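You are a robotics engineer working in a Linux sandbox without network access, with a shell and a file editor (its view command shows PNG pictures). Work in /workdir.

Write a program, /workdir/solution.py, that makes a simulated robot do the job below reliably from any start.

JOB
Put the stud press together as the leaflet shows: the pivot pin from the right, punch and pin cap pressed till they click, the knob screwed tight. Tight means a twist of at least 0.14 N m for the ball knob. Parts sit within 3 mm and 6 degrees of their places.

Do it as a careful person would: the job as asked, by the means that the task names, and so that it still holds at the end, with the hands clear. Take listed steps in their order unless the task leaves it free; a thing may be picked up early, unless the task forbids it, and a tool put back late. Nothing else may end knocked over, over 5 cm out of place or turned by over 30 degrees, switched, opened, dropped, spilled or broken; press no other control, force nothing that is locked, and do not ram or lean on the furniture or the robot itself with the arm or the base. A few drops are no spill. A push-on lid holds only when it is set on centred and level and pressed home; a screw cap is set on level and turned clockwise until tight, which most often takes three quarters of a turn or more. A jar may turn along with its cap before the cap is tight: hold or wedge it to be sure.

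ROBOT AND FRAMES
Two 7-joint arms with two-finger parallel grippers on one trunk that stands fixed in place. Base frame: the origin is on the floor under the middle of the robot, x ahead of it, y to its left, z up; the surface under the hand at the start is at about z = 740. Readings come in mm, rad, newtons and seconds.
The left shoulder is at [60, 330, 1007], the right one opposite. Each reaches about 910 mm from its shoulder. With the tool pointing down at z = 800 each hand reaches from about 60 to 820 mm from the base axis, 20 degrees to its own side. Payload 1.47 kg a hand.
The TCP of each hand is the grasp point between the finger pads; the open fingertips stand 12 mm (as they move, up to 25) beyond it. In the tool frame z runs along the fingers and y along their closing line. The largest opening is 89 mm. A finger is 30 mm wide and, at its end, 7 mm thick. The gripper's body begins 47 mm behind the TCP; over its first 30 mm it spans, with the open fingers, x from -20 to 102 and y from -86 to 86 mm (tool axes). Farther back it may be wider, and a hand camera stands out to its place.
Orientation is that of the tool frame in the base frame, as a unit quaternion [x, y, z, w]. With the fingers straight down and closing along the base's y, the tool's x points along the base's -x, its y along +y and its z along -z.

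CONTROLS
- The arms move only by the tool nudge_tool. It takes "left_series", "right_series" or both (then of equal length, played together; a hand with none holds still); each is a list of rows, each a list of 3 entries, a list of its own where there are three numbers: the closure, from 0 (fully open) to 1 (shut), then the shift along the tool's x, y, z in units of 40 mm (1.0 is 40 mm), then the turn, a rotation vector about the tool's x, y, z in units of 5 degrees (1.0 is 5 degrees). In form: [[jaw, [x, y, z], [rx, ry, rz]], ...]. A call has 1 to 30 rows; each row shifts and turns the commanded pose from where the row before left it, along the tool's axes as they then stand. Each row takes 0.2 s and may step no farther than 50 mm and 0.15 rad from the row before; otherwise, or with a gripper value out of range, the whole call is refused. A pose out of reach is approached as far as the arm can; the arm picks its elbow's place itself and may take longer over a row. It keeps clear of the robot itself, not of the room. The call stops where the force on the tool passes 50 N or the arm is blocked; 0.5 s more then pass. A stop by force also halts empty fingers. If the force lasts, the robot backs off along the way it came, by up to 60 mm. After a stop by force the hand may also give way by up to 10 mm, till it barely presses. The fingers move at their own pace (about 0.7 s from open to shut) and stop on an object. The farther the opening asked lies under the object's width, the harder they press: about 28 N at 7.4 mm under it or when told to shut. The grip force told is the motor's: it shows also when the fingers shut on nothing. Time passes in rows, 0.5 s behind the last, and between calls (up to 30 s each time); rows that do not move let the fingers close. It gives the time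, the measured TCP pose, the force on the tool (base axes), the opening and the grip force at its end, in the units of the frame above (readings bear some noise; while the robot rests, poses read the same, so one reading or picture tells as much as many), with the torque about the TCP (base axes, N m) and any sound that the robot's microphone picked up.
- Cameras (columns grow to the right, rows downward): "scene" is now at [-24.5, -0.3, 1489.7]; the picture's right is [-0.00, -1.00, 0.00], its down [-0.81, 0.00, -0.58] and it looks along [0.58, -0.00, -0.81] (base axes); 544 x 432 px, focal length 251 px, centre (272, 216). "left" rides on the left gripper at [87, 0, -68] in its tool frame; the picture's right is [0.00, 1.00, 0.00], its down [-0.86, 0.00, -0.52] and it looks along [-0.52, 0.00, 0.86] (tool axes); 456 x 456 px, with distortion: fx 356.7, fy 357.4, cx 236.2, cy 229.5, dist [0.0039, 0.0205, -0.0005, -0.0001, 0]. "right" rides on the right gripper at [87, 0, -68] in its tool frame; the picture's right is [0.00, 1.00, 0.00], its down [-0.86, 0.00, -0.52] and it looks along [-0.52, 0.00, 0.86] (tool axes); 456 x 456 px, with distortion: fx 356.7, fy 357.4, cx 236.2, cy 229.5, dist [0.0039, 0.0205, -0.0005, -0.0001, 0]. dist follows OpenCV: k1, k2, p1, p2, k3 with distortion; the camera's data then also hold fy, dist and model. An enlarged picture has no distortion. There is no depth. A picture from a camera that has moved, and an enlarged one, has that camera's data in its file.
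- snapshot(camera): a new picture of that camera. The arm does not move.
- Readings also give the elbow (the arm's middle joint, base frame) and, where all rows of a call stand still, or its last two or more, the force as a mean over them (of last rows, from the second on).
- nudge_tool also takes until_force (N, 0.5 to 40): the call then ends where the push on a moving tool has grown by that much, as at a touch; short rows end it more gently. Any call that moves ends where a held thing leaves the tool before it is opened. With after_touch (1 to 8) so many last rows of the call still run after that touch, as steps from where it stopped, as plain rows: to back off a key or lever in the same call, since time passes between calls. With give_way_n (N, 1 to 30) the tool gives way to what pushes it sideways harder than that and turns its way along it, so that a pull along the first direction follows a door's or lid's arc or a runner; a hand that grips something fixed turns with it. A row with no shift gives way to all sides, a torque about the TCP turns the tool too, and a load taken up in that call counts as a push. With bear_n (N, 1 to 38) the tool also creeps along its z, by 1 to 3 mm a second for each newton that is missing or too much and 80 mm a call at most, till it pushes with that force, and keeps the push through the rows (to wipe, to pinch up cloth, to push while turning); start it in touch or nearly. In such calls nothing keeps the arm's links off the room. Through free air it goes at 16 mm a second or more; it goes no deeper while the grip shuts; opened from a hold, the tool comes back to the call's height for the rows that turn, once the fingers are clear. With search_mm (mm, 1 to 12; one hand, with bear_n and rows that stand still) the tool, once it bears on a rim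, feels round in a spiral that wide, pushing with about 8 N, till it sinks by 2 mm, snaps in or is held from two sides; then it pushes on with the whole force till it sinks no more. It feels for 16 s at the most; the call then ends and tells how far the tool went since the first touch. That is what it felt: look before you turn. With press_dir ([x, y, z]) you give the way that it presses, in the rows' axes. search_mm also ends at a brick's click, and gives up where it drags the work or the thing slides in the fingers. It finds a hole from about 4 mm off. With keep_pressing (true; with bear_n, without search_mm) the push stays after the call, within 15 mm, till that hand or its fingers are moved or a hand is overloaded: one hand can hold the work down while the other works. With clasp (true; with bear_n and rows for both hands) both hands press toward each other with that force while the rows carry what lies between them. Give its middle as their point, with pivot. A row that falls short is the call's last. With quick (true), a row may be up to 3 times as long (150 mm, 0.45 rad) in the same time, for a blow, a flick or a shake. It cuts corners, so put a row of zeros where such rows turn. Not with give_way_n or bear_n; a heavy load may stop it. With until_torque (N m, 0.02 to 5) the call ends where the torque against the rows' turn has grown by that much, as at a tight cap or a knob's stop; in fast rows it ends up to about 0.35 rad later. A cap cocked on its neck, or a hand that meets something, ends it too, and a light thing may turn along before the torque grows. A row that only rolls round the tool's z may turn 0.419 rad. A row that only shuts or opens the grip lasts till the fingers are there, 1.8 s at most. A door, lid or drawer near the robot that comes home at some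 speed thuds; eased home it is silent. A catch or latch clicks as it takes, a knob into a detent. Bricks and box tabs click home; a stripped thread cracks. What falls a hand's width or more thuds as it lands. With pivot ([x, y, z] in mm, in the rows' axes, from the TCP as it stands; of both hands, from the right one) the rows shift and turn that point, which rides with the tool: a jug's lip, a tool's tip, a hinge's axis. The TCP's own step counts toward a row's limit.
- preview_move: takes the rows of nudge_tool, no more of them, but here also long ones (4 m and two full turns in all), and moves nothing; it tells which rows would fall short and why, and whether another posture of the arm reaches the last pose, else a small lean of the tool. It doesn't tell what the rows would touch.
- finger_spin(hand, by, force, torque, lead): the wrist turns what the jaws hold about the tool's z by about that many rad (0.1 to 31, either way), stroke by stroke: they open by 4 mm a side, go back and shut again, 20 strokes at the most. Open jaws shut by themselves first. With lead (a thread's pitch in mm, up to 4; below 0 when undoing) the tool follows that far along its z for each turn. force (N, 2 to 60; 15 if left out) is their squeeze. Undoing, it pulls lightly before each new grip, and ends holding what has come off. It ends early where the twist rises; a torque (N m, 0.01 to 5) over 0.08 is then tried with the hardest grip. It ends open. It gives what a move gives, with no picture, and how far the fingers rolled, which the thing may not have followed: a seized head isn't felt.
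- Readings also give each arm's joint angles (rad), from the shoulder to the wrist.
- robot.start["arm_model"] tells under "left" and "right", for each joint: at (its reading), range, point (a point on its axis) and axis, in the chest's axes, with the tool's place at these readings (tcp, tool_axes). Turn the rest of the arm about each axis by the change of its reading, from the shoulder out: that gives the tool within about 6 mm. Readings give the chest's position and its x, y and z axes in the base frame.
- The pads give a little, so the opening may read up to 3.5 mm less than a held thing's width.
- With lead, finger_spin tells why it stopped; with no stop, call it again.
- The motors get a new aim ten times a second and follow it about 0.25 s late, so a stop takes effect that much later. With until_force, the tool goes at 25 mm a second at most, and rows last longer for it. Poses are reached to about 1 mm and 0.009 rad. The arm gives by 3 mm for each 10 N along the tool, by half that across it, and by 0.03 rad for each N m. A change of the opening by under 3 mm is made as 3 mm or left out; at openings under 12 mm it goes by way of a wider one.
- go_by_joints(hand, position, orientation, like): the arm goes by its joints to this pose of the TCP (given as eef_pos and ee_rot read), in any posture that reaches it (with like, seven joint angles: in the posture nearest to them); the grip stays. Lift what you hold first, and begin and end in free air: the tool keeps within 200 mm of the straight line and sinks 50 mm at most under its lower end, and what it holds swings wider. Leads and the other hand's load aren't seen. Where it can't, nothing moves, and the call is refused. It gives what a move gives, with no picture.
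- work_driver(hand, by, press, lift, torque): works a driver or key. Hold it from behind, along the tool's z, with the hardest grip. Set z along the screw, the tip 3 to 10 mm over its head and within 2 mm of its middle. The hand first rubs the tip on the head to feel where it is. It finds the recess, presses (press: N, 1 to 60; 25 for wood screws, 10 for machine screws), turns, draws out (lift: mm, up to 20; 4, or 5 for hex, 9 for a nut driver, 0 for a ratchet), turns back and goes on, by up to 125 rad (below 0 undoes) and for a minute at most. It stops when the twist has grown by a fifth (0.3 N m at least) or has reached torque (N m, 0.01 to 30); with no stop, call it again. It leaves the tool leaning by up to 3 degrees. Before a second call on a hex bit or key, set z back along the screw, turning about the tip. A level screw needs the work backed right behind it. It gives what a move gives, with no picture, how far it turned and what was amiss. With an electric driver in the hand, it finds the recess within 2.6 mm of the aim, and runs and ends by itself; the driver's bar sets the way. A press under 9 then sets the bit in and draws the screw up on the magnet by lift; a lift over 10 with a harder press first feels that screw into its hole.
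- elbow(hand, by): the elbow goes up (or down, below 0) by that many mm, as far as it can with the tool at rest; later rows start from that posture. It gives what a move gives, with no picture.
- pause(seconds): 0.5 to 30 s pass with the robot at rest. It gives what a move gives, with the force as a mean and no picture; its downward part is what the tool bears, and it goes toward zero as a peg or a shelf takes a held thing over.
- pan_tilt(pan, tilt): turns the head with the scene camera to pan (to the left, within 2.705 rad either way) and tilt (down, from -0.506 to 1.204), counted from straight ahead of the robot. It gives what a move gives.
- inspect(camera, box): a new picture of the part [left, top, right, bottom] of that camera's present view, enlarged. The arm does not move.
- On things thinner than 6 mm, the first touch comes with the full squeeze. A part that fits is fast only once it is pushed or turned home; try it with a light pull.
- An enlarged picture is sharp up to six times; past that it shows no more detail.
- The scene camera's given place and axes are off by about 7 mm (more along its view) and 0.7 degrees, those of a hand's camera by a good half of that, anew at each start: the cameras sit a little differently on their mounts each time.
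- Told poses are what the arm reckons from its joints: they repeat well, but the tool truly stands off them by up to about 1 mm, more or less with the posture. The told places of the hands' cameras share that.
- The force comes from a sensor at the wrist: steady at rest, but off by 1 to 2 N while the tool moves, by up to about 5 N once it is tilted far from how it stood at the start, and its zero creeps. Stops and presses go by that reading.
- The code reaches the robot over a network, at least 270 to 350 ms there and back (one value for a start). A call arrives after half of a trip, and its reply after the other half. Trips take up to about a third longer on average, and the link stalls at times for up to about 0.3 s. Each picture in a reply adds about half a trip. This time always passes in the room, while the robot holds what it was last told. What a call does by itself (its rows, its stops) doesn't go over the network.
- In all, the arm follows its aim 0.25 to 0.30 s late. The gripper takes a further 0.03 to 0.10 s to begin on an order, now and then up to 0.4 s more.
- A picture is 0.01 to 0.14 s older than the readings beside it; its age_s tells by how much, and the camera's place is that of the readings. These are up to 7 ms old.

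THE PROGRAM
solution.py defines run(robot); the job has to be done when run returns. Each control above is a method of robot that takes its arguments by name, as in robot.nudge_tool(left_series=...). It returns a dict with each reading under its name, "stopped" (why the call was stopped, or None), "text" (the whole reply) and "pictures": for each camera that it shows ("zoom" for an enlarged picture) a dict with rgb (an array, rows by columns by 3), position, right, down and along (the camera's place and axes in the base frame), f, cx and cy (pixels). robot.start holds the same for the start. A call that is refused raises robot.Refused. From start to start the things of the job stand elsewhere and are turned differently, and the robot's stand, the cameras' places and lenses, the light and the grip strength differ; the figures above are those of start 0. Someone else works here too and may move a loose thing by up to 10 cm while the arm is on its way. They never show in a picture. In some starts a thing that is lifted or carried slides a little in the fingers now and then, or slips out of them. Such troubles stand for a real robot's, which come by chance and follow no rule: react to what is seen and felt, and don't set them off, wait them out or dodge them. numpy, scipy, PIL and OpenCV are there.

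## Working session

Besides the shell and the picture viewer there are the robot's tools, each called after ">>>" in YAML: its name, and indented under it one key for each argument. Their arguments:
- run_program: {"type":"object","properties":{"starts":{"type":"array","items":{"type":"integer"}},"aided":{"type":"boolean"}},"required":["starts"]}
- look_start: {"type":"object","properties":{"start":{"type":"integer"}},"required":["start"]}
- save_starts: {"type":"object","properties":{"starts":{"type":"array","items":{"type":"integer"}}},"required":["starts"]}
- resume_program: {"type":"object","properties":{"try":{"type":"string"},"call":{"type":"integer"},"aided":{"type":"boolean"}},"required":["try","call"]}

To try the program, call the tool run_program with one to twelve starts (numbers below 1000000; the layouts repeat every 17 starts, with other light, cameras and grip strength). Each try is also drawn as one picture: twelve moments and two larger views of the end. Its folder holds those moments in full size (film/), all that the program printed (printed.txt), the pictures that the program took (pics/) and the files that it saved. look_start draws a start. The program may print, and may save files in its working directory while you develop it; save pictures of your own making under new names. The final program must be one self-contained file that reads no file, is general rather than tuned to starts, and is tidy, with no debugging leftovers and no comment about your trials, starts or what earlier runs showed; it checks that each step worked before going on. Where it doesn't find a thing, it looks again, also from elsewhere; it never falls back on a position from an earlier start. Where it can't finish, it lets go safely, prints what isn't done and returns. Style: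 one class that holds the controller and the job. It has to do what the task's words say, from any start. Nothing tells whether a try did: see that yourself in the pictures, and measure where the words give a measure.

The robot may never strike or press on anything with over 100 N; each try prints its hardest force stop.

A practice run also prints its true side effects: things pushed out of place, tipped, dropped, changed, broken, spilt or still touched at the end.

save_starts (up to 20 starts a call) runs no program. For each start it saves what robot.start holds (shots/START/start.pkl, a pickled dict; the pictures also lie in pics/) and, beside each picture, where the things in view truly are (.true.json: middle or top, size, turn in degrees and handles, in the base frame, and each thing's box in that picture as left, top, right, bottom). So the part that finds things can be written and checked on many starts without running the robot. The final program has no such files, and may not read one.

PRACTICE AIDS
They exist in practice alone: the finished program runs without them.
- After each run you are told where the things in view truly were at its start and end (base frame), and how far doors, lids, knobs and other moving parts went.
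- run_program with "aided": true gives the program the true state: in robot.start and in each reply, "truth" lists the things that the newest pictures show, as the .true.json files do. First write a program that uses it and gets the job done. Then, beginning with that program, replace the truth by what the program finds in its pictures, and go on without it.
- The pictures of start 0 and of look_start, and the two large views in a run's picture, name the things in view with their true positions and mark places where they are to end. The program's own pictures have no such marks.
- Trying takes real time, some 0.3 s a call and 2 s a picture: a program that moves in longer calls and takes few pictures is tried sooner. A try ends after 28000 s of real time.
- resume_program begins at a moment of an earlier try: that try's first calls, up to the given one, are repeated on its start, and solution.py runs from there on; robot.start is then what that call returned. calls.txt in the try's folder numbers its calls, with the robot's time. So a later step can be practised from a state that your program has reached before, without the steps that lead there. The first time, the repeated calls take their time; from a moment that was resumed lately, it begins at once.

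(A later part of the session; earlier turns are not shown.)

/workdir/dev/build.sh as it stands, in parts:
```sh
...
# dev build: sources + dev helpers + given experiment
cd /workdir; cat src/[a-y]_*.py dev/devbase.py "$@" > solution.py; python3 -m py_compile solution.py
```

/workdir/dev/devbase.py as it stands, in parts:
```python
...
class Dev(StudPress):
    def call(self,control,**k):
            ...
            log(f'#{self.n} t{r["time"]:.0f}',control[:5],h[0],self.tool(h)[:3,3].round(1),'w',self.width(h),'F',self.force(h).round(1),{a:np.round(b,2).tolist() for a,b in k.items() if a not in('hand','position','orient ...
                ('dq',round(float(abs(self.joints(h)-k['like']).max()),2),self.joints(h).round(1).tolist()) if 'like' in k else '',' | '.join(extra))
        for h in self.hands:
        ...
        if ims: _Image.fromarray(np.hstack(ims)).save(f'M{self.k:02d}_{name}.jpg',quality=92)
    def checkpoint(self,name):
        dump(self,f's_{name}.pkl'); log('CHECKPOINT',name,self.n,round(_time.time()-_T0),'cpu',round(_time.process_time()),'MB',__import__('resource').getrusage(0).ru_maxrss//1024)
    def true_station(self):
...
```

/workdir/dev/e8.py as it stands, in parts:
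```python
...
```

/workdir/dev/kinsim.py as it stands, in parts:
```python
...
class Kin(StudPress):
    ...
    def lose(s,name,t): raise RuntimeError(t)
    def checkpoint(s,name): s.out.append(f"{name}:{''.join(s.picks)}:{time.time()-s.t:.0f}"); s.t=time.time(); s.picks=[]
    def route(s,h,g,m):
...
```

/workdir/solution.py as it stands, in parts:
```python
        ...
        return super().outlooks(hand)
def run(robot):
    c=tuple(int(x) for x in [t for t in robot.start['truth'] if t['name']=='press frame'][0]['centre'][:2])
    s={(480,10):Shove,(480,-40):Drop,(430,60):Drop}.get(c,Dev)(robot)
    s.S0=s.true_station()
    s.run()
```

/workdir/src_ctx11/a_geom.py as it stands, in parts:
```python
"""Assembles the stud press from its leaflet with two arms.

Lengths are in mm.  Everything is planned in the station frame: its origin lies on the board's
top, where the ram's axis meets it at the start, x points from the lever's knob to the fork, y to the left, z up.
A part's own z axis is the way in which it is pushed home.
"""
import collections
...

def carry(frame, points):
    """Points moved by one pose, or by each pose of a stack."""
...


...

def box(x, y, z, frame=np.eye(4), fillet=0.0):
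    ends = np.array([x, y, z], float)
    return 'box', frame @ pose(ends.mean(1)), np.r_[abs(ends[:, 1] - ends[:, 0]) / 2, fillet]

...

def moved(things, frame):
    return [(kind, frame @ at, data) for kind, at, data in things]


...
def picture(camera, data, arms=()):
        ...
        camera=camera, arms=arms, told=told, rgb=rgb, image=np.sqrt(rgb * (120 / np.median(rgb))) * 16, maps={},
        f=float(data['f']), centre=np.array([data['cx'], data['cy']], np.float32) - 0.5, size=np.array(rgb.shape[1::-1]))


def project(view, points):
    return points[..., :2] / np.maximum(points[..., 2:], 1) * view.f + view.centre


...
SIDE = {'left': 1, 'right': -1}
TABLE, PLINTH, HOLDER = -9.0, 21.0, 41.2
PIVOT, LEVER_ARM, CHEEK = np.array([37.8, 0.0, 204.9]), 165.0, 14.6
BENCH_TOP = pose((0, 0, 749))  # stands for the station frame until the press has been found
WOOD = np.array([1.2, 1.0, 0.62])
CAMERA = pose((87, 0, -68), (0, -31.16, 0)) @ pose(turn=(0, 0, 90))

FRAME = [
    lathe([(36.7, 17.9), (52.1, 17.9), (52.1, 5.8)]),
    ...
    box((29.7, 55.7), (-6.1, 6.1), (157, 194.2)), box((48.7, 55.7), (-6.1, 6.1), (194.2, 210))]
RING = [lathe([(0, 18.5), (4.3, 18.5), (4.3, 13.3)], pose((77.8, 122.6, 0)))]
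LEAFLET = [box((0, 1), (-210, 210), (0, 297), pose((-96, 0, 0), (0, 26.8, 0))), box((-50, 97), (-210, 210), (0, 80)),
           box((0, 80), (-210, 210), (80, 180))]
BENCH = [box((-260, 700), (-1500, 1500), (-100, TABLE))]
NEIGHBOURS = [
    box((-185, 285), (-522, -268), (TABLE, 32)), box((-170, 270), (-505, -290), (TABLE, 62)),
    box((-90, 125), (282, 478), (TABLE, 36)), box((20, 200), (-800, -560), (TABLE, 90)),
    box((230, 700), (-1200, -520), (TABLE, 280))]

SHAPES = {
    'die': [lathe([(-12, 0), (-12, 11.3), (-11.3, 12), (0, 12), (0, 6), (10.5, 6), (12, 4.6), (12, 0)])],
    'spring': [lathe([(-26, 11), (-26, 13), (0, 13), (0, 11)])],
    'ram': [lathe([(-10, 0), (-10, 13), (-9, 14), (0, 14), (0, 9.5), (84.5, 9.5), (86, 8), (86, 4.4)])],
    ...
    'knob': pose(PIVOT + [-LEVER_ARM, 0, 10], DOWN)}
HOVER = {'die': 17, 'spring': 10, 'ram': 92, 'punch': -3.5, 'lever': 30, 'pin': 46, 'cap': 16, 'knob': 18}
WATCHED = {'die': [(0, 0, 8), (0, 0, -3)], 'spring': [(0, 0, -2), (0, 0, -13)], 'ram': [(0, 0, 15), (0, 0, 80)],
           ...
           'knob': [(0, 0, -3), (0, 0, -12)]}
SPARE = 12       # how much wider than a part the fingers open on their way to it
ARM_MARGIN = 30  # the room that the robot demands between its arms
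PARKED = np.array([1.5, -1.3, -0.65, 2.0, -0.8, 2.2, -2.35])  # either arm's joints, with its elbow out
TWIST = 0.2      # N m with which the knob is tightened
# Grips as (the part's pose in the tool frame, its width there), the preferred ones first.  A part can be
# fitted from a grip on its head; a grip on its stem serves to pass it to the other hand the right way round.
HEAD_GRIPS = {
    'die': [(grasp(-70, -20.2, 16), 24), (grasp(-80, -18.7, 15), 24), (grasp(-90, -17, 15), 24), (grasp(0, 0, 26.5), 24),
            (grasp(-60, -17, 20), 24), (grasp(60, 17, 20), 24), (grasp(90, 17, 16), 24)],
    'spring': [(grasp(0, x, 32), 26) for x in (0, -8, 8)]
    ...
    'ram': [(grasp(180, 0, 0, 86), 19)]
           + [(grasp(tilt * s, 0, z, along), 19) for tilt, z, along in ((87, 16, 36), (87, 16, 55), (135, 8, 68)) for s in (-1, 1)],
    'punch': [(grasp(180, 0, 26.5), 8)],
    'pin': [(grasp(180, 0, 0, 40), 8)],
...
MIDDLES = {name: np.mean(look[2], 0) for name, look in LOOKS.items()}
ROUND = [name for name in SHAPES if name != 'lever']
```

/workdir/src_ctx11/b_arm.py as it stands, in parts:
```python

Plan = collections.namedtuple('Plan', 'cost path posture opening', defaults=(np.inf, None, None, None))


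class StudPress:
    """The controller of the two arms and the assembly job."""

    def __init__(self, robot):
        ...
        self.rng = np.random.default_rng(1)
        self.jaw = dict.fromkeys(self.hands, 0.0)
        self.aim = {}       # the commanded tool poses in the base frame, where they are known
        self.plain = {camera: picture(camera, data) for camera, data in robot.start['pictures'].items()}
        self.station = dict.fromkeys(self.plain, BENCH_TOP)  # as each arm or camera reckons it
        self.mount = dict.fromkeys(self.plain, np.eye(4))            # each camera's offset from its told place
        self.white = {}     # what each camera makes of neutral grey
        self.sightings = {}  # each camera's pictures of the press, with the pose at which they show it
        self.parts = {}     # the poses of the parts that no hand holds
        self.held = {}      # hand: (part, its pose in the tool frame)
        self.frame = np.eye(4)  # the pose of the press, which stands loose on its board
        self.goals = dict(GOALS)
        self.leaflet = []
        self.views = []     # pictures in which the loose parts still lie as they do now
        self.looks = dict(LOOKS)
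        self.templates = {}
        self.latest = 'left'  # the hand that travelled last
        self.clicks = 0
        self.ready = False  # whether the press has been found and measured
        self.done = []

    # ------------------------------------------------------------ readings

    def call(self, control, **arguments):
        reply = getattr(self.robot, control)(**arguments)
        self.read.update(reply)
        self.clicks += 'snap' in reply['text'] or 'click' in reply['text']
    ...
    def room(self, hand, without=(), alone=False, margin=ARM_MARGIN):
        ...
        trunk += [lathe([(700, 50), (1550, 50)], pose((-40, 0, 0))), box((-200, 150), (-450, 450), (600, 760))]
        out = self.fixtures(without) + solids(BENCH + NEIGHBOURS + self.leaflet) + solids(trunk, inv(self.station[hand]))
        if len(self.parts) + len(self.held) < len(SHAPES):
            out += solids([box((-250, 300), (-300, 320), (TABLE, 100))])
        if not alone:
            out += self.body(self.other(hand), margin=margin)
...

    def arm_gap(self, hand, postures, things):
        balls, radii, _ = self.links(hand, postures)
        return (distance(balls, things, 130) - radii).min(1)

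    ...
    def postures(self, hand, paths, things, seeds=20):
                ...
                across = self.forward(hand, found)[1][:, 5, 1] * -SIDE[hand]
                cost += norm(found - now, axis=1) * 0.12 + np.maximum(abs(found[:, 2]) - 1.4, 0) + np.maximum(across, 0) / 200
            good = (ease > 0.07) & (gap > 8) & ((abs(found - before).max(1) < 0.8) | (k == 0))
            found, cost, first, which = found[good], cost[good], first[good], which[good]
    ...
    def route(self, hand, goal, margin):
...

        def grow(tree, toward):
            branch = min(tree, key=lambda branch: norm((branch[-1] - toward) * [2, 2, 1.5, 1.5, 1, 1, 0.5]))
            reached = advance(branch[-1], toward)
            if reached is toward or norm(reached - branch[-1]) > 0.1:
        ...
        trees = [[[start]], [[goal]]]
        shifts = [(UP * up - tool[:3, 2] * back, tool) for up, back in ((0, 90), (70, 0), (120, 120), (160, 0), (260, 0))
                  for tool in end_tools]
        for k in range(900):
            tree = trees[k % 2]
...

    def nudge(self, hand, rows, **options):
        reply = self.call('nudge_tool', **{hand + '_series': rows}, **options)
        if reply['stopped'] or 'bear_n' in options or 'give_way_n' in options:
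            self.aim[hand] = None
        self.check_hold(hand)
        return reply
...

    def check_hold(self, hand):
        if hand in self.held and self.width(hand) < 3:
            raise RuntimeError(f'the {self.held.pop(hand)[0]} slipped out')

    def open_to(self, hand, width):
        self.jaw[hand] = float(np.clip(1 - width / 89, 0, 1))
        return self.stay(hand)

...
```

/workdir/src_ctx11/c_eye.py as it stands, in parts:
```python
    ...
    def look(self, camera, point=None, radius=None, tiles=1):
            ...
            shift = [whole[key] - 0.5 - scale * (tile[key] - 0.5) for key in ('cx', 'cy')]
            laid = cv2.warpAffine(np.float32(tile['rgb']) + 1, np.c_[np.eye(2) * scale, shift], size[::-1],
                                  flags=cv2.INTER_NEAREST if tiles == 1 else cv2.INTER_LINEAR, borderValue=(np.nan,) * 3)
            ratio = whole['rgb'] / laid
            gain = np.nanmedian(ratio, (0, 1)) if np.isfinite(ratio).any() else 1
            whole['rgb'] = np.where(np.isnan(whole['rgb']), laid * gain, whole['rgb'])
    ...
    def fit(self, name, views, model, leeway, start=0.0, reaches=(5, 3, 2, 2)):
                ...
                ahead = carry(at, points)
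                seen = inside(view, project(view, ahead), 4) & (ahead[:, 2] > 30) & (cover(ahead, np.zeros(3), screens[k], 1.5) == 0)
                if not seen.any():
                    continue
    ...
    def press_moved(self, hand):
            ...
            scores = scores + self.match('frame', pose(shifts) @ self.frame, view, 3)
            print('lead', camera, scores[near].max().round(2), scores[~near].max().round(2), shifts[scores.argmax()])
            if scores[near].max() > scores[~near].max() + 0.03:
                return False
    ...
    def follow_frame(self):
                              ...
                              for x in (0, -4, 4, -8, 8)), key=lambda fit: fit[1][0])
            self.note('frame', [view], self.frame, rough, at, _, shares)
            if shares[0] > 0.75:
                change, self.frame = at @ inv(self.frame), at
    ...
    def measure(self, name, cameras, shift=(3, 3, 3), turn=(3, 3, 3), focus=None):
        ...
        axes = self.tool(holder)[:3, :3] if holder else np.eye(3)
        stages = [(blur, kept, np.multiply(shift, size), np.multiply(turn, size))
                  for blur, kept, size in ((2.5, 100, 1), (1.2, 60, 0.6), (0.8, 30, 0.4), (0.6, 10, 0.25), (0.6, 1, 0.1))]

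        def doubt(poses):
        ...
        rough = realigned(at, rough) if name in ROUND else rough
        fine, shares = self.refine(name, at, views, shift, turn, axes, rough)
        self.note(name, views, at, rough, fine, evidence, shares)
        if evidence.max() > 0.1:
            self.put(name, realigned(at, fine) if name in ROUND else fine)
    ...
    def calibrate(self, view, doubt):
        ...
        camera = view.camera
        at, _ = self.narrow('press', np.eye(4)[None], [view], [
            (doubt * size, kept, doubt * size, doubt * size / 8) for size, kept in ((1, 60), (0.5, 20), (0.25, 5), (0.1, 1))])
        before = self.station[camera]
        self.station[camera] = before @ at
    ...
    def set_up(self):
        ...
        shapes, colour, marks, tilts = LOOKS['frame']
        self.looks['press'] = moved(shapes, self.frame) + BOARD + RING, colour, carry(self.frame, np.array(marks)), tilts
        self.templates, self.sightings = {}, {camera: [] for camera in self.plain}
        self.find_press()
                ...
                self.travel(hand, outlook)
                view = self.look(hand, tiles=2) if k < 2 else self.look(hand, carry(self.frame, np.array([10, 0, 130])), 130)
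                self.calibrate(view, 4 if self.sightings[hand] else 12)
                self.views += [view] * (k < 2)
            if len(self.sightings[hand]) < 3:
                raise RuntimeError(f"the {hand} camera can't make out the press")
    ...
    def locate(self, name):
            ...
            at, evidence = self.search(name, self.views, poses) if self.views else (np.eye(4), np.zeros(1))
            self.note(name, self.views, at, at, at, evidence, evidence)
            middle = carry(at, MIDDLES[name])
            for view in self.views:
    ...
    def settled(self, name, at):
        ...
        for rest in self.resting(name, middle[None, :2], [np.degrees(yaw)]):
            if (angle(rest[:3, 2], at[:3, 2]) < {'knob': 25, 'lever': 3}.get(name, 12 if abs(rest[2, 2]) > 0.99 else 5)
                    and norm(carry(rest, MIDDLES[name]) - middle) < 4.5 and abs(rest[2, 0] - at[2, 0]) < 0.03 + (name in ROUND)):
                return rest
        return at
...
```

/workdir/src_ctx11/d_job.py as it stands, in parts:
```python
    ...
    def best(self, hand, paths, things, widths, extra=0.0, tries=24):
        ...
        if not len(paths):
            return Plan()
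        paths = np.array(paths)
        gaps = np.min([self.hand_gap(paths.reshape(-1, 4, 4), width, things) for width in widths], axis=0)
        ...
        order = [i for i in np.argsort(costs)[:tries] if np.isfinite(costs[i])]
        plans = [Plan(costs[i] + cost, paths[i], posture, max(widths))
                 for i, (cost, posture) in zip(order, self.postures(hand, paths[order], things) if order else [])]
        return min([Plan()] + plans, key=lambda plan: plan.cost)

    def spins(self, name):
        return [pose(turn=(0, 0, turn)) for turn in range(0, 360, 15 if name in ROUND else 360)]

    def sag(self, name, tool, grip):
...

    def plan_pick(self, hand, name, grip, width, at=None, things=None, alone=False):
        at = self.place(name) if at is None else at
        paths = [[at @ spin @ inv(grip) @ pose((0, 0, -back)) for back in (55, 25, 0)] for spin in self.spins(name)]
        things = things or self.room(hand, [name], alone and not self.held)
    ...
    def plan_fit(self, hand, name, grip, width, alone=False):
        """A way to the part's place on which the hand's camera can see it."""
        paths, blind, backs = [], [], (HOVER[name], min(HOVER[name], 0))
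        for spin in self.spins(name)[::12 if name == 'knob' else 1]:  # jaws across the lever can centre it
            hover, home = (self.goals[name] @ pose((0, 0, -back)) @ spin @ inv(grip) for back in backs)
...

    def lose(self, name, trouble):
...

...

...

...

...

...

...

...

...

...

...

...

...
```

```bash
cd /workdir && cat > /tmp/ed1.py <<'EOF'
exec(open('dev/sub.py').read())
sub('src/a_geom.py',
('''"""Assembles the stud press from its leaflet with two arms.

Lengths are in mm.  Everything is planned in the station frame: its origin lies on the board's
top, where the ram's axis meets it at the start, x points from the lever's knob to the fork, y to the left, z up.
A part's own z axis is the way in which it is pushed home.
"""''','''"""Puts the stud press together with two arms, in the order of its leaflet.

The press and its parts are found by laying models of their edges on the cameras' pictures.  Each part is
gripped, turned over between the hands if need be, measured again in the fingers, fitted by feel and checked.

Lengths are in mm.  Everything is planned in the station frame: its origin lies on the board's top, where
the ram's axis meets it when the press is first seen; x points from the lever's knob to the fork, y to the
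left and z up.  A part's own z axis is the way in which it is pushed home.
"""'''),
('''        f=float(data['f']), centre=np.array([data['cx'], data['cy']], np.float32) - 0.5, size=np.array(rgb.shape[1::-1]))''',
'''        f=float(data['f']), centre=np.array([data['cx'], data['cy']], np.float32) - 0.5,
        size=np.array(rgb.shape[1::-1]))'''),
('''def carry(frame, points):''','''def carry(frame, points):'''),
('''def box(x, y, z, frame=np.eye(4), fillet=0.0):
''','''def box(x, y, z, frame=np.eye(4), fillet=0.0):
    """A box between the given ends along each axis."""
'''),
('''def moved(things, frame):
''','''def moved(things, frame):
    """Shapes or solids moved by a pose."""
'''),
('''def project(view, points):
''','''def project(view, points):
    """The pixels of points that are given in the camera's frame."""
'''),
('''TABLE, PLINTH, HOLDER = -9.0, 21.0, 41.2
''','''TABLE, PLINTH, HOLDER = -9.0, 21.0, 41.2  # the heights of their tops
'''),
('''WOOD = np.array([1.2, 1.0, 0.62])
CAMERA = pose((87, 0, -68), (0, -31.16, 0)) @ pose(turn=(0, 0, 90))

FRAME = [''','''WOOD = np.array([1.2, 1.0, 0.62])  # the board's colour
CAMERA = pose((87, 0, -68), (0, -31.16, 0)) @ pose(turn=(0, 0, 90))  # in the tool frame

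# The press: its machined seat, guide and fork, its board with the holder, and the casting round them.
FRAME = ['''),
('''RING = [lathe([(0, 18.5), (4.3, 18.5), (4.3, 13.3)], pose((77.8, 122.6, 0)))]
LEAFLET = [box((0, 1), (-210, 210), (0, 297), pose((-96, 0, 0), (0, 26.8, 0))), box((-50, 97), (-210, 210), (0, 80)),
           box((0, 80), (-210, 210), (80, 180))]
BENCH = [box((-260, 700), (-1500, 1500), (-100, TABLE))]
NEIGHBOURS = [''','''RING = [lathe([(0, 18.5), (4.3, 18.5), (4.3, 13.3)], pose((77.8, 122.6, 0)))]

# What the arms keep off: the leaflet on its stand, the bench, and the work that lies to each side of the board.
LEAFLET = [box((0, 1), (-210, 210), (0, 297), pose((-96, 0, 0), (0, 26.8, 0))), box((-50, 97), (-210, 210), (0, 80)),
           box((0, 80), (-210, 210), (80, 180))]
BENCH = [box((-260, 700), (-1500, 1500), (-100, TABLE))]
NEIGHBOURS = ['''),
('''
SHAPES = {
''','''
# The parts in the leaflet's order, the holder's sockets, and the parts' places on the press.
SHAPES = {
'''),
('''HOVER = {'die': 17,''','''
# How far before its place each part is lined up, and which of its points a camera has to see there.
HOVER = {'die': 17,'''),
('''SPARE = 12       # how''','''
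SPARE = 12       # how'''),
('''PARKED = np.array([1.5, -1.3, -0.65, 2.0, -0.8, 2.2, -2.35])  # either arm's joints, with its elbow out
TWIST = 0.2      # N m with which the knob is tightened
''','''TWIST = 0.2      # N m with which the knob is tightened
PARKED = np.array([1.5, -1.3, -0.65, 2.0, -0.8, 2.2, -2.35])  # either arm's joints, with its elbow out
NO_PLAN = SimpleNamespace(cost=np.inf, path=None)

'''),
('''    'die': [(grasp(-70, -20.2, 16), 24), (grasp(-80, -18.7, 15), 24), (grasp(-90, -17, 15), 24), (grasp(0, 0, 26.5), 24),
            (grasp(-60, -17, 20), 24), (grasp(60, 17, 20), 24), (grasp(90, 17, 16), 24)],''',
'''    'die': [(grasp(*hold), 24) for hold in ((-70, -20.2, 16), (-80, -18.7, 15), (-90, -17, 15), (0, 0, 26.5),
                                            (-60, -17, 20), (60, 17, 20), (90, 17, 16))],'''),
('''           + [(grasp(tilt * s, 0, z, along), 19) for tilt, z, along in ((87, 16, 36), (87, 16, 55), (135, 8, 68)) for s in (-1, 1)],''',
'''           + [(grasp(tilt * s, 0, z, along), 19)
              for tilt, z, along in ((87, 16, 36), (87, 16, 55), (135, 8, 68)) for s in (-1, 1)],'''),
('''ROUND = [name for name in SHAPES if name != 'lever']
''','''ROUND = [name for name in SHAPES if name != 'lever']


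# ---------------------------------------------------------------- the controller and the job
'''),
)
sub('src/b_arm.py',
('''

Plan = collections.namedtuple('Plan', 'cost path posture opening', defaults=(np.inf, None, None, None))


class StudPress:''','''
class StudPress:'''),
(between('src/b_arm.py',"        self.jaw = dict.fromkeys","\n    # ------------------------------------------------------------ readings"),
'''        self.jaw = dict.fromkeys(self.hands, 0.0)
        self.plain = {camera: picture(camera, data) for camera, data in robot.start['pictures'].items()}
        self.station = dict.fromkeys(self.plain, BENCH_TOP)  # as each arm or camera reckons it
        self.mount = dict.fromkeys(self.plain, np.eye(4))    # each camera's offset from its told place
        self.frame = np.eye(4)  # the pose of the press, which stands loose on its board
        self.goals = dict(GOALS)
        self.looks = dict(LOOKS)
        self.aim = {}           # the commanded tool poses in the base frame, where they are known
        self.white = {}         # what each camera makes of neutral grey
        self.sightings = {}     # each camera's pictures of the press, with the pose at which they show it
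        self.templates = {}     # outlines that have been worked out
        self.views = []         # pictures in which the loose parts still lie as they do now
        self.leaflet = []       # its shapes, where it stands
        self.parts = {}         # the poses of the parts that no hand holds
        self.held = {}          # hand: (part, its pose in the tool frame)
        self.latest = 'left'    # the hand that travelled last
        self.clicks = 0         # how many the microphone has heard
        self.ready = False      # whether the press has been found and measured
        self.done = []          # the parts that are fitted
'''),
('''    def call(self, control, **arguments):
''','''    def call(self, control, **arguments):
        """Works one of the robot's controls and keeps its readings."""
'''),
('''        out = self.fixtures(without) + solids(BENCH + NEIGHBOURS + self.leaflet) + solids(trunk, inv(self.station[hand]))
        if len(self.parts) + len(self.held) < len(SHAPES):
''','''        out = self.fixtures(without) + solids(BENCH + NEIGHBOURS + self.leaflet)
        out += solids(trunk, inv(self.station[hand]))
        if len(self.parts) + len(self.held) < len(SHAPES):  # a part that isn't found yet may lie anywhere
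'''),
('''    def arm_gap(self, hand, postures, things):
''','''    def arm_gap(self, hand, postures, things):
        """The arm's clearance in each posture."""
'''),
('''                cost += norm(found - now, axis=1) * 0.12 + np.maximum(abs(found[:, 2]) - 1.4, 0) + np.maximum(across, 0) / 200
''','''                cost += (norm(found - now, axis=1) * 0.12 + np.maximum(abs(found[:, 2]) - 1.4, 0)
                         + np.maximum(across, 0) / 200)
'''),
('''        def grow(tree, toward):
''','''        def grow(tree, toward):
            """Extends a tree's nearest branch toward a posture; tells whether it got there."""
'''),
('''        shifts = [(UP * up - tool[:3, 2] * back, tool) for up, back in ((0, 90), (70, 0), (120, 120), (160, 0), (260, 0))
                  for tool in end_tools]
''','''        shifts = [(UP * up - tool[:3, 2] * back, tool)
                  for up, back in ((0, 90), (70, 0), (120, 120), (160, 0), (260, 0)) for tool in end_tools]
'''),
('''    def nudge(self, hand, rows, **options):
''','''    def nudge(self, hand, rows, **options):
        """Plays rows with one hand."""
'''),
('''    def check_hold(self, hand):
''','''    def check_hold(self, hand):
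        """Makes sure that a hand still has its part."""
'''),
('''    def open_to(self, hand, width):
''','''    def open_to(self, hand, width):
        """Sets the fingers to an opening; at 0 they grip."""
'''),
)
sub('src/c_eye.py',
('''            laid = cv2.warpAffine(np.float32(tile['rgb']) + 1, np.c_[np.eye(2) * scale, shift], size[::-1],
                                  flags=cv2.INTER_NEAREST if tiles == 1 else cv2.INTER_LINEAR, borderValue=(np.nan,) * 3)
''','''            laid = cv2.warpAffine(
                np.float32(tile['rgb']) + 1, np.c_[np.eye(2) * scale, shift], size[::-1],
                flags=cv2.INTER_NEAREST if tiles == 1 else cv2.INTER_LINEAR, borderValue=(np.nan,) * 3)
'''),
('''                seen = inside(view, project(view, ahead), 4) & (ahead[:, 2] > 30) & (cover(ahead, np.zeros(3), screens[k], 1.5) == 0)
''','''                seen = (inside(view, project(view, ahead), 4) & (ahead[:, 2] > 30)
                        & (cover(ahead, np.zeros(3), screens[k], 1.5) == 0))
'''),
('''            print('lead', camera, scores[near].max().round(2), scores[~near].max().round(2), shifts[scores.argmax()])
''',''),
('''            self.note('frame', [view], self.frame, rough, at, _, shares)
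''',''),
('''        stages = [(blur, kept, np.multiply(shift, size), np.multiply(turn, size))
                  for blur, kept, size in ((2.5, 100, 1), (1.2, 60, 0.6), (0.8, 30, 0.4), (0.6, 10, 0.25), (0.6, 1, 0.1))]
''','''        stages = [(blur, kept, np.multiply(shift, size), np.multiply(turn, size)) for blur, kept, size in (
            (2.5, 100, 1), (1.2, 60, 0.6), (0.8, 30, 0.4), (0.6, 10, 0.25), (0.6, 1, 0.1))]
'''),
('''        fine, shares = self.refine(name, at, views, shift, turn, axes, rough)
        self.note(name, views, at, rough, fine, evidence, shares)
''','''        fine, _ = self.refine(name, at, views, shift, turn, axes, rough)
'''),
('''        at, _ = self.narrow('press', np.eye(4)[None], [view], [
            (doubt * size, kept, doubt * size, doubt * size / 8) for size, kept in ((1, 60), (0.5, 20), (0.25, 5), (0.1, 1))])
''','''        stages = [(doubt * size, kept, doubt * size, doubt * size / 8)
                  for size, kept in ((1, 60), (0.5, 20), (0.25, 5), (0.1, 1))]
        at, _ = self.narrow('press', np.eye(4)[None], [view], stages)
'''),
('''        self.looks['press'] = moved(shapes, self.frame) + BOARD + RING, colour, carry(self.frame, np.array(marks)), tilts
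''','''        shapes, marks = moved(shapes, self.frame) + BOARD + RING, carry(self.frame, np.array(marks))
        self.looks['press'] = shapes, colour, marks, tilts
'''),
('''                view = self.look(hand, tiles=2) if k < 2 else self.look(hand, carry(self.frame, np.array([10, 0, 130])), 130)
                self.calibrate(view, 4 if self.sightings[hand] else 12)
                self.views += [view] * (k < 2)
''','''                if k < 2:
                    view = self.look(hand, tiles=2)
                    self.views.append(view)
                else:
                    view = self.look(hand, carry(self.frame, np.array([10, 0, 130])), 130)
                self.calibrate(view, 4 if self.sightings[hand] else 12)
'''),
('''            self.note(name, self.views, at, at, at, evidence, evidence)
''',''),
('''            if (angle(rest[:3, 2], at[:3, 2]) < {'knob': 25, 'lever': 3}.get(name, 12 if abs(rest[2, 2]) > 0.99 else 5)
                    and norm(carry(rest, MIDDLES[name]) - middle) < 4.5 and abs(rest[2, 0] - at[2, 0]) < 0.03 + (name in ROUND)):
''','''            leeway = {'knob': 25, 'lever': 3}.get(name, 12 if abs(rest[2, 2]) > 0.99 else 5)
            if (angle(rest[:3, 2], at[:3, 2]) < leeway and norm(carry(rest, MIDDLES[name]) - middle) < 4.5
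                    and (name in ROUND or abs(rest[2, 0] - at[2, 0]) < 0.03)):
'''),
)
sub('src/d_job.py',
('''            return Plan()
''','''            return NO_PLAN
'''),
('''        plans = [Plan(costs[i] + cost, paths[i], posture, max(widths))
''','''        plans = [SimpleNamespace(cost=costs[i] + cost, path=paths[i], posture=posture, opening=max(widths))
'''),
('''min([Plan()] + plans''','''min([NO_PLAN] + plans'''),
('''    def spins(self, name):
''','''    def spins(self, name):
        """The turns about its axis after which a part looks the same."""
'''),
('''    def plan_pick(self, hand, name, grip, width, at=None, things=None, alone=False):
''','''    def plan_pick(self, hand, name, grip, width, at=None, things=None, alone=False):
        """A way to a grip on a part; alone: as if the other arm were parked."""
'''),
('''            blind.append(cover(self.goals[name][None, :3, 3] - 5 * self.goals[name][:3, 2], (home @ CAMERA)[:3, 3], solids(FRAME, self.frame))[0])
''','''            blind.append(cover(mouth[None], (home @ CAMERA)[:3, 3], solids(FRAME, self.frame))[0])
'''),
('''        paths, blind, backs = [], [], (HOVER[name], min(HOVER[name], 0))
''','''        paths, blind, backs = [], [], (HOVER[name], min(HOVER[name], 0))
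        mouth = carry(self.goals[name], UP * -5)
'''),
('''    def lose(self, name, trouble):
''','''    def lose(self, name, trouble):
        """Gives a step up; the part has to be looked for again."""
'''),
('''    def let_go(self, hand, back=50):
''','''    def let_go(self, hand, back=50):
        """Opens a hand and backs it off its part."""
'''),
('''        offers = [[pose((-30, 0, height), (-SIDE[giver] * pitch, 0, 0)) @ pose(turn=(0, 180, 0)) @ pose(turn=(0, 0, roll))]
                  for pitch, height in [(90, 290), (50, 290), (10, 290)] + [(135, 370)] * (name == 'ram')
                  for roll in range(0, 360, 45)]
        found = self.postures(giver, offers, self.room(giver, alone=True))
        droop = [3 * (name == 'ram') * ((offer @ grip)[:2, 2] ** 2).sum() + self.sag(name, offer, grip) for offer, in offers]
''','''        offers = [pose((-30, 0, height), (-SIDE[giver] * pitch, 0, 0)) @ pose(turn=(0, 180, 0)) @ pose(turn=UP * roll)
                  for pitch, height in [(90, 290), (50, 290), (10, 290)] + [(135, 370)] * (name == 'ram')
                  for roll in range(0, 360, 45)]
        found = self.postures(giver, [[offer] for offer in offers], self.room(giver, alone=True))
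        droop = [3 * (name == 'ram') * ((offer @ grip)[:2, 2] ** 2).sum() + self.sag(name, offer, grip)
                 for offer in offers]
'''),
('''offers[i][0] @ grip, things)''','''offers[i] @ grip, things)'''),
('''self.travel(giver, offers[i][0], found[i][1])''','''self.travel(giver, offers[i], found[i][1])'''),
(between('src/d_job.py',"    def fetch(self, name, hands):","\n    # ------------------------------------------------------------ fitting parts"),
'''    def take_up(self, name, fitting):
        """Lifts a loose part in one of the fitting grips, or else in a grip from which it can be passed on."""
        way = self.easiest(name, fitting)
        if not way and not self.held:
            costs = {hand: min([cost for cost, fitter, _ in fitting if fitter == hand] + [8]) for hand in self.hands}
            stems = [(costs[self.other(hand)], hand, grip) for hand in self.hands for grip in STEM_GRIPS.get(name, [])]
            heads = [(costs[hand], hand, grip) for hand in self.hands for grip in HEAD_GRIPS[name]]
            way = self.easiest(name, stems) or self.easiest(name, heads)
            if not way:
                self.shove(name)
        if not way:
            self.lose(name, f'no hand can take the {name}')
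        hand, grip = way
        if not self.held:
            self.park(self.other(hand))
        self.pick(hand, name, *grip)
        self.slide(hand, pose(UP * 55) @ self.tool(hand))

    def fetch(self, name, hands):
        """Gets a part into one of these hands so that it can be fitted; tells the hand."""
        fitting, others = self.fitting_grips(name, hands), STEM_GRIPS.get(name, []) + HEAD_GRIPS[name]
        if not fitting:
            raise RuntimeError(f'no room to fit the {name}')
        finals = {hand: [grip for _, fitter, grip in fitting if fitter == hand] for hand in self.hands}
        for turn in range(8):
            if not self.holder(name):
                self.take_up(name, fitting)
            hand = self.holder(name)
            grip = self.held[hand][1]
            final = any(angle(grip[:3, 2], wanted[:3, 2]) < 12 and norm(grip[:3, 3] - wanted[:3, 3]) < 12
                        for wanted, _ in finals[hand])
            if final and np.isfinite(self.plan_fit(hand, name, grip, self.width(hand), True).cost):
                return hand
            if name == 'knob' or not (self.pass_over(hand, finals[self.other(hand)])
                                      or turn % 4 < 3 and self.pass_over(hand, others)):
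                self.lay_down(hand)
        raise RuntimeError(f"the {name} can't be gripped the right way")
'''),
('''            swept = [solid for tool in plan.path for solid in solids(sum(gripper(self.width(hand) + SPARE), []), tool)]
            points = carry(np.array([self.place(name), self.goals[name]]), np.array(WATCHED[name], float)).reshape(-1, 3)
''','''            swept = [solid for tool in plan.path for solid in solids(sum(gripper(self.width(hand) + SPARE), []), tool)]
            points = np.vstack([carry(at, np.array(WATCHED[name])) for at in (self.place(name), self.goals[name])])
'''),
('''            print('feel', round(short, 2))
''',''),
('''        if not self.push_in(self.holder(name), self.tool_for(name, 0), self.goals[name][:3, 2], force, slack, **options):
''','''        hand, axis = self.holder(name), self.goals[name][:3, 2]
        if not self.push_in(hand, self.tool_for(name, 0), axis, force, slack, **options):
'''),
('''        self.call('nudge_tool', **{
            hand + '_series': [[self.jaw[hand], (row[hand] @ self.tool(hand)[:3, :3] / 40).tolist(), [0, 0, 0]] for row in rows]
            for hand in self.hands})
''','''        self.call('nudge_tool', **{
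            hand + '_series': [[self.jaw[hand], (row[hand] @ self.tool(hand)[:3, :3] / 40).tolist(), [0, 0, 0]]
                               for row in rows] for hand in self.hands})
'''),
('''            self.together({hand: way * 0.45 * (push - (rest[hand] - self.force(hand)) @ way) for hand, way in ways.items()})
''','''            self.together({hand: way * 0.45 * (push - (rest[hand] - self.force(hand)) @ way)  # 0.45 mm for each N
                           for hand, way in ways.items()})
'''),
(between('src/d_job.py',"    def fit_knob(self, name):","\n    # ------------------------------------------------------------ the job"),
'''    def fit_knob(self, name):
        """Spins the knob down its stud, tries its twist, and leaves the lever in the middle of its play."""
        if not self.holder(name) and norm((self.place(name) - self.goals[name])[:3, 3]) < 40:
            self.grip_again(name)
        else:
            self.fetch(name, self.hands)
            self.present(name)
            self.seat(name, 3, 10)
        hand = self.holder(name)
        self.park(self.other(hand))
        self.held.pop(hand)
        self.parts[name] = self.goals[name]
        aside = carry(inv(self.frame), self.goals[name][:3, 3])[1]
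        self.goals[name] = pose(self.frame[:3, 1] * -aside) @ self.goals[name]
        ball = realigned(self.tool(hand), self.goals[name] @ inv(grasp(0, 0, 14, -22)))
        for _ in range(10):
            stop = self.call('finger_spin', hand=hand, by=8, force=20, torque=TWIST, lead=1.25)['stopped']
            self.aim[hand], self.jaw[hand] = None, 1 - self.width(hand) / 89
            self.slide(hand, self.unwound(hand, ball), 2)
            twist = self.twist(hand) if stop else 0
            if twist > TWIST - 0.03:
                break
        else:
            raise RuntimeError("the knob doesn't get tight")
        self.slide(hand, self.tool(hand) @ pose((0, 0, -50)))
        self.check(name)
        print(f'The knob stands a twist of {twist:.2f} N m.')

    def grip_again(self, name):
        """Takes hold of a part that is on its place but not yet fast."""
        way = self.easiest(name, self.fitting_grips(name, self.hands))
        if not way:
            self.lose(name, f'no hand can take the {name}')
        self.pick(way[0], name, *way[1])

    def unwound(self, hand, target):
        """A tool pose or its half turn, whichever leaves the wrist's last joint nearer the middle of its range."""
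        def last_joint(tool):
            turn = inv(self.tool(hand)) @ tool
            return self.joints(hand)[6] + np.arctan2(turn[1, 0], turn[0, 0])

        return min(target, target @ pose(turn=UP * 180), key=lambda tool: abs(last_joint(tool)))

    def twist(self, hand):
        """The torque that the knob stands when the fingers try to turn it on."""
        self.open_to(hand, 0)
        rest = np.array(self.stay(hand, 3)[hand + '_ft_torque'])
        for _ in range(24):
            self.nudge(hand, [[1, [0, 0, 0], [0, 0, 0.1]]] + [[1, [0, 0, 0], [0, 0, 0]]] * 2)
            torque = (self.read[hand + '_ft_torque'] - rest)[2]
            if torque > TWIST:
                break
        self.open_to(hand, 48)
        return torque
'''),
(between('src/d_job.py',"    def assemble(self):","    def run(self):"),
'''    def prepare(self, name):
        """Frees the hands of all but this part, and looks where the press stands now."""
        self.clear()
        for hand in [hand for hand in self.held if self.held[hand][0] != name]:
            self.lay_down(hand)
            self.park(hand)
        self.follow_frame()

    def take_step(self, name):
        """Fits one part, unless it has already dropped into its place."""
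        steps = {'die': self.drop_in, 'spring': self.drop_in, 'ram': self.drop_in, 'punch': self.fit_punch,
                 'lever': self.fit_lever, 'pin': self.fit_lever, 'cap': self.fit_cap, 'knob': self.fit_knob}
        self.survey()
        if name in ('cap', 'knob') or self.holder(name) or not self.sits(name):
            steps[name](name)
        self.done += [part for part in ([name, 'pin'] if name == 'lever' else [name]) if part not in self.done]

    def assemble(self):
        """Takes the leaflet's steps in their order, each again where it fails."""
        failures, doubted = collections.Counter(), None
        while len(self.done) < len(SHAPES):
            name = next(name for name in SHAPES if name not in self.done) if self.ready else 'press'
            try:
                if name == 'press':
                    self.set_up()
                    continue
                self.prepare(name)
                if doubted:
                    part, doubted = doubted, None
                    self.check(part, 5)
                else:
                    self.take_step(name)
            except self.troubles as trouble:
                print(f'At the {name}: {trouble}.')
                failures[name] += 1
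                doubted = 'spring' if name == 'ram' and 'spring' in self.done else None
                self.safely(self.recover)
                if failures[name] > 5:
                    return

    def safely(self, action, *arguments):
        """Does some clearing up, as far as it goes."""
        try:
            action(*arguments)
        except self.troubles as trouble:
            print(f'While clearing up: {trouble}.')

'''),
('''    def run(self):
''','''    def run(self):
        """Does the job, leaves the hands empty and clear, and tells the outcome."""
'''),
)
EOF
python3 /tmp/ed1.py && awk 'length > 120 {print FILENAME": "FNR": "length}' src/*.py; grep -n "Plan\b\|note(\|checkpoint" src/*.py; grep -n "name in self.done\|self.done" src/*.py
```

```text
src/b_arm.py:29:        self.done = []          # the parts that are fitted
src/c_eye.py:246:                self.parts.update({name: change @ self.parts[name] for name in self.done})
src/d_job.py:69:        elif name not in self.done and self.measure(name, [hand], (3, 3, 0.6), (0.5, 0.5, 4)).max() < 0.1:
src/d_job.py:313:        if name in self.done:
src/d_job.py:314:            self.done.remove(name)
src/d_job.py:522:        self.done += [part for part in ([name, 'pin'] if name == 'lever' else [name]) if part not in self.done]
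src/d_job.py:527:        while len(self.done) < len(SHAPES):
src/d_job.py:528:            name = next(name for name in SHAPES if name not in self.done) if self.ready else 'press'
src/d_job.py:542:                doubted = 'spring' if name == 'ram' and 'spring' in self.done else None
src/d_job.py:560:        missing = [name for name in SHAPES if name not in self.done]
```

```bash
cd /workdir && cat > /tmp/ed2.py <<'EOF'
exec(open('dev/sub.py').read())
sub('src/b_arm.py',
('''        self.done = []          # the parts that are fitted
''','''        self.fast = set()       # the parts that have been heard or felt to hold
        self.done = []          # the parts that are fitted and have been seen in their places
'''))
sub('src/d_job.py',
('''                raise RuntimeError("the punch doesn't click")
''','''                raise RuntimeError("the punch doesn't click")
            self.fast.add(name)
'''),
('''            raise RuntimeError("the pin doesn't go in")
''','''            raise RuntimeError("the pin doesn't go in")
        self.fast.add(name)
'''),
('''            raise RuntimeError("the cap doesn't click")
''','''            raise RuntimeError("the cap doesn't click")
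        self.fast.update([name, 'pin'])
'''),
('''        self.slide(hand, self.tool(hand) @ pose((0, 0, -50)))
        self.check(name)
        print(f'The knob stands a twist of {twist:.2f} N m.')
''','''        print(f'The knob stands a twist of {twist:.2f} N m.')
        self.fast.add(name)
        self.slide(hand, self.tool(hand) @ pose((0, 0, -50)))
        self.check(name)
'''),
(between('src/d_job.py',"    def take_step(self, name):","    def assemble(self):"),
'''    def take_step(self, name):
        """Fits one part, unless it is already fast or has dropped into its place."""
        steps = {'die': self.drop_in, 'spring': self.drop_in, 'ram': self.drop_in, 'punch': self.fit_punch,
                 'lever': self.fit_lever, 'cap': self.fit_cap, 'knob': self.fit_knob}
        if name in self.fast:
            self.check(name)
        else:
            self.survey()
            if name in ('cap', 'knob') or self.holder(name) or not self.sits(name):
                steps[name](name)
        self.done += ['lever', 'pin'] if name == 'lever' else [name]

'''))
open('src/z_run.py','w').write('''

def run(robot):
    StudPress(robot).run()
''')
EOF
python3 /tmp/ed2.py; cat > dev/final.sh <<'EOF'
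#!/bin/bash
# the final, self-contained program
cd /workdir; cat src/[a-z]_*.py > solution.py; python3 -m py_compile solution.py
EOF
chmod +x dev/final.sh; head -30 dev/offl.py | cut -c1-200
cat > /tmp/t1.py <<'EOF'
exec(open('/workdir/dev/kinsim.py').read().split("if __name__")[0])
s=kin(2)
for h in s.hands:
    T,p,a=s.forward(h,s.joints(h)[None]); print(h,a[0,6]@T[0,:3,2], s.robot.start['arm_model'][h]['range'][6])
EOF
python3 /tmp/t1.py
```

```text
exec(open('/workdir/dev/fake.py').read())
import time
from PIL import Image
np.set_printoptions(precision=2,suppress=True,linewidth=170)
NAMES={'cup die':'die','return spring':'spring','press ram':'ram','stud punch':'punch','press lever':'lever','pivot pin':'pin','pin cap':'cap','ball knob':'knob','stud press leaflet':'leaflet','press 
def load(n,run='016'):
    st,V,T=pickle.load(open(f'/workdir/runs/{run}_start{n}/views.pkl','rb'))
    r=Fake(0); r.start=st; s=StudPress(r); T={NAMES[k]:v for k,v in T.items() if k in NAMES}
    c=T['press']['centre']; S=s.S0=pose((c[0]-10,c[1],749)); s.T=T
    s.station={k:S for k in ('left','right','scene')}; P=[]
    for cam,told,f,c,rgb,read,_ in V:
        s.read=read
        P.append(picture(cam,dict(position=told[:3,3],right=told[:3,0],down=told[:3,1],along=told[:3,2],f=f,cx=c[0]+.5,cy=c[1]+.5,rgb=rgb),sum((moved(s.body(h),S) for h in s.hands),[])))
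        P[-1].raw=rgb; P[-1].tool={h:S@s.tool(h) for h in s.hands}
    return s,P
def draw(s,view,items,crop=None,scale=2,name='press'):
    im=cv2.resize(np.ascontiguousarray(getattr(view,'raw',view.rgb.astype(np.uint8))),None,fx=scale,fy=scale,interpolation=cv2.INTER_CUBIC)
    E=s.eye(view)
    for shapes,at in items:
        p,_=outline(shapes,(inv(at)@E)[:3,3],2.0); p=carry(at,p); p=p[cover(p,E[:3,3],s.screens(view,name))==0]
        for u in (project(view, carry(inv(E),p))+.5)*scale-.5:
            if 0<=u[0]<im.shape[1]-1 and 0<=u[1]<im.shape[0]-1: im[int(u[1]+.5),int(u[0]+.5)]=(255,0,255)
    if crop is not None:
        u=(project(view, carry(inv(E),np.array(crop[0],float)))*scale).astype(int); r=crop[1]
        im=np.array(Image.fromarray(im).crop((u[0]-r,u[1]-r,u[0]+r,u[1]+r)))
    return im
def sheet(ims,cols,out='/tmp/m.png'):
    w=max(i.shape[1] for i in ims); h=max(i.shape[0] for i in ims)
    M=Image.new('RGB',(w*cols,h*((len(ims)+cols-1)//cols)))
    for k,i in enumerate(ims): M.paste(Image.fromarray(i),(w*(k%cols),h*(k//cols)))
left -1.00000019999998 [-3.05433, 3.05433]
right 1.0000090899586862 [-3.05433, 3.05433]
```

```bash
cd /workdir && cat > /tmp/ed3.py <<'EOF'
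exec(open('dev/sub.py').read())
sub('src/d_job.py',
(between('src/d_job.py',"        def last_joint(tool):","    def twist(self, hand):"),
'''        joints, tool = self.joints(hand), self.tool(hand)
        axis = self.forward(hand, joints[None])[2][0, 6]
        targets = np.array([target, target @ pose(turn=UP * 180)])
        rolls = Rotation.from_matrix(targets[:, :3, :3] @ tool[:3, :3].T).as_rotvec() @ axis
        return targets[abs(joints[6] + rolls).argmin()]

'''))
sub('dev/devbase.py',
('''    def checkpoint(self,name):
''','''    def refine(self,name,at,views,*a,**k):
        out=super().refine(name,at,views,*a,**k); self.lastfit=name,views,at,(a[3] if len(a)>3 else at),out[0],out[1]; return out
    def measure(self,name,*a,**k):
        ev=super().measure(name,*a,**k); self.note(*self.lastfit[:5],ev,self.lastfit[5]); return ev
    def follow_frame(self):
        old=self.frame; super().follow_frame(); self.note('frame',self.lastfit[1],old,self.frame,self.frame,self.lastfit[5],self.lastfit[5])
    def search(self,name,views,*a,**k):
        at,ev=super().search(name,views,*a,**k)
        if name in SHAPES: self.note(name,views,at,at,at,ev,ev)
        return at,ev
    def take_step(self,name):
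        super().take_step(name); self.checkpoint(name)
    def checkpoint(self,name):
'''),
("""('dq',round(float(abs(self.joints(h)-k['like']).max()),2),self.joints(h).round(1).tolist()) if 'like' in k else ''""",
 """('dq',round(float(abs(self.joints(h)-k['like']).max()),2),self.joints(h).round(1).tolist()) if 'like' in k else self.joints(h).round(1).tolist() if 'knob' in self.parts and 'cap' in self.done and self.parts['knob'][2,3]>150 else ''"""))
sub('dev/kinsim.py',
('''    def checkpoint(s,name): s.out''','''    def take_step(s,name): super().take_step(name); s.out'''))
EOF
python3 /tmp/ed3.py; head -12 dev/fake.py | cut -c1-200; cat > /tmp/t1.py <<'EOF'
exec(open('/workdir/dev/kinsim.py').read().split("if __name__")[0])
s=kin(2)
for h,q in (('right',[1.3,-0.2,-0.3,2.0,-0.1,1.4,-2.1]),('left',[2.2,-0.6,-0.9,2.0,-0.5,1.5,-1.8])):
    q=np.array(q); T=s.forward(h,q[None])[0][0]
    for q7 in np.arange(-2.8,2.9,0.7):
        p=q.copy(); p[6]=q7; s.setq(h,p); U=s.unwound(h,T); s.aim.clear(); s.slide(h,U,2); print(h,round(q7,1),s.joints(h).round(1))
EOF
python3 /tmp/t1.py;  OMP_NUM_THREADS=1 python3 dev/kinsim.py 2 13 14
```

```text
import pickle, json, sys, glob, os
import numpy as np
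src=''.join(open(f).read() for f in sorted(glob.glob('/workdir/src/[a-y]_*.py')))
exec(compile(src,'src','exec'))
class Fake:
    class Refused(Exception): pass
    def __init__(s,n):
        s.start=pickle.load(open(f'/workdir/shots/{n}/start.pkl','rb'))
def truth(n):
    out={}
    for f in glob.glob(f'/workdir/shots/{n}/pics/*.true.json'):
        d=json.load(open(f))
right -2.8 [ 1.2 -0.2 -0.2  2.  -0.1  1.4 -2.1]
right -2.1 [ 1.  -0.2 -0.1  2.  -0.1  1.4  1. ]
right -1.4 [ 1.1 -0.2 -0.1  2.  -0.1  1.4  1. ]
right -0.7 [ 1.2 -0.2 -0.2  2.  -0.1  1.4  1. ]
right 0.0 [ 1.2 -0.2 -0.2  2.  -0.1  1.4  1. ]
right 0.7 [ 1.3 -0.2 -0.3  2.  -0.1  1.4  1. ]
right 1.4 [ 1.3 -0.2 -0.3  2.  -0.1  1.4  1. ]
right 2.1 [ 1.4 -0.2 -0.4  2.  -0.1  1.4  1.1]
right 2.8 [ 1.5 -0.2 -0.4  2.  -0.1  1.4  1.1]
left -2.8 [ 2.  -0.5 -0.8  2.  -0.4  1.4 -1.9]
left -2.1 [ 2.1 -0.6 -0.9  2.  -0.5  1.5 -1.8]
left -1.4 [ 1.6 -0.4 -0.5  2.  -0.2  1.4  1.1]
left -0.7 [ 1.8 -0.4 -0.6  2.  -0.3  1.4  1.1]
left 0.0 [ 1.9 -0.4 -0.7  2.  -0.3  1.4  1.2]
left 0.7 [ 2.1 -0.5 -0.8  2.  -0.4  1.5  1.3]
left 1.4 [ 2.2 -0.6 -0.9  2.  -0.5  1.5  1.3]
left 2.1 [ 2.4 -0.7 -1.   2.  -0.6  1.6  1.5]
left 2.8 [ 2.5 -0.9 -1.   2.  -0.7  1.7  1.6]
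At the lever: no free way for the right arm.
The knob stands a twist of 1.00 N m.
2 die:r0:3 spring:l1:3 ram:l1r0:5 punch:r1l5r0l5r0l0:17 lever:l2r0:13 cap:l0:5 knob:l0:2 279 48
The knob stands a twist of 1.00 N m.
13 die:r3l7r0:11 spring:l1:3 ram:r1l0:5 punch:r1l5r0l0:10 lever:l0r0:5 cap:l0:5 knob:l0:2 283 41
The knob stands a twist of 1.00 N m.
14 die:l0:3 spring:l0:4 ram:r1l0:5 punch:r1l5r0l0:10 lever:l0r0:5 cap:r13l0:10 knob:l0:3 287 39
```

```bash
cd /workdir && cat > /tmp/t2.py <<'EOF'
exec(open('/workdir/dev/kinsim.py').read().split("if __name__")[0])
import traceback
class K2(Kin):
    def route(s,h,g,m):
        t=time.time()
        try: return super().route(h,g,m)
        except RuntimeError:
            print('FAIL',h,m,s.joints(h).round(1),g.round(1),s.tool(h)[:3,3].round(),s.forward(h,g[None])[0][0][:3,3].round(),'other',s.joints(s.other(h)).round(1),s.tool(s.other(h))[:3,3].round(),{k:v[0] for k,v in s.held.items()},round(time.time()-t,1))
            print(s.travel_gap(h,np.array([s.joints(h),g]),s.room(h,margin=m)))
            print([f.name for f in traceback.extract_stack()][-8:]); raise
Kin_=Kin; Kin=K2
s=kin(2); s.assemble()
EOF
OMP_NUM_THREADS=1 python3 /tmp/t2.py
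```

```text
FAIL right 30 [-0.6  0.8  0.9  2.8  2.6  1.4  2.5] [ 1.5 -1.3 -0.6  2.  -0.8  2.2 -2.4] [-34. -34.  84.] [ -76. -433.  374.] other [ 1.5 -1.3 -0.6  2.  -0.8  2.2 -2.3] [-76. 413. 374.] {} 8.2
[16.26 24.37]
['<module>', 'assemble', 'prepare', 'clear', 'park', 'travel', 'route']
At the lever: no free way for the right arm.
The knob stands a twist of 1.00 N m.
```

```bash
cd /workdir && cat > /tmp/ed4.py <<'EOF'
exec(open('dev/sub.py').read())
sub('src/d_job.py',
('''            if final and np.isfinite(self.plan_fit(hand, name, grip, self.width(hand), True).cost):
''','''            if final and any(self.plan_fit(hand, name, grip, self.width(hand), True).cost < np.inf for _ in range(3)):
'''))
EOF
python3 /tmp/ed4.py; awk 'length > 120 {print FILENAME": "FNR": "length}' src/*.py; OMP_NUM_THREADS=1 python3 dev/kinsim.py 2
dev/build.sh dev/e8.py
```

```text
The knob stands a twist of 1.00 N m.
2 die:r0:3 spring:l1:4 ram:l1r0:5 punch:r1l5r0l0:12 lever:l2r0:6 cap:l0:5 knob:l0:2 258 37
```

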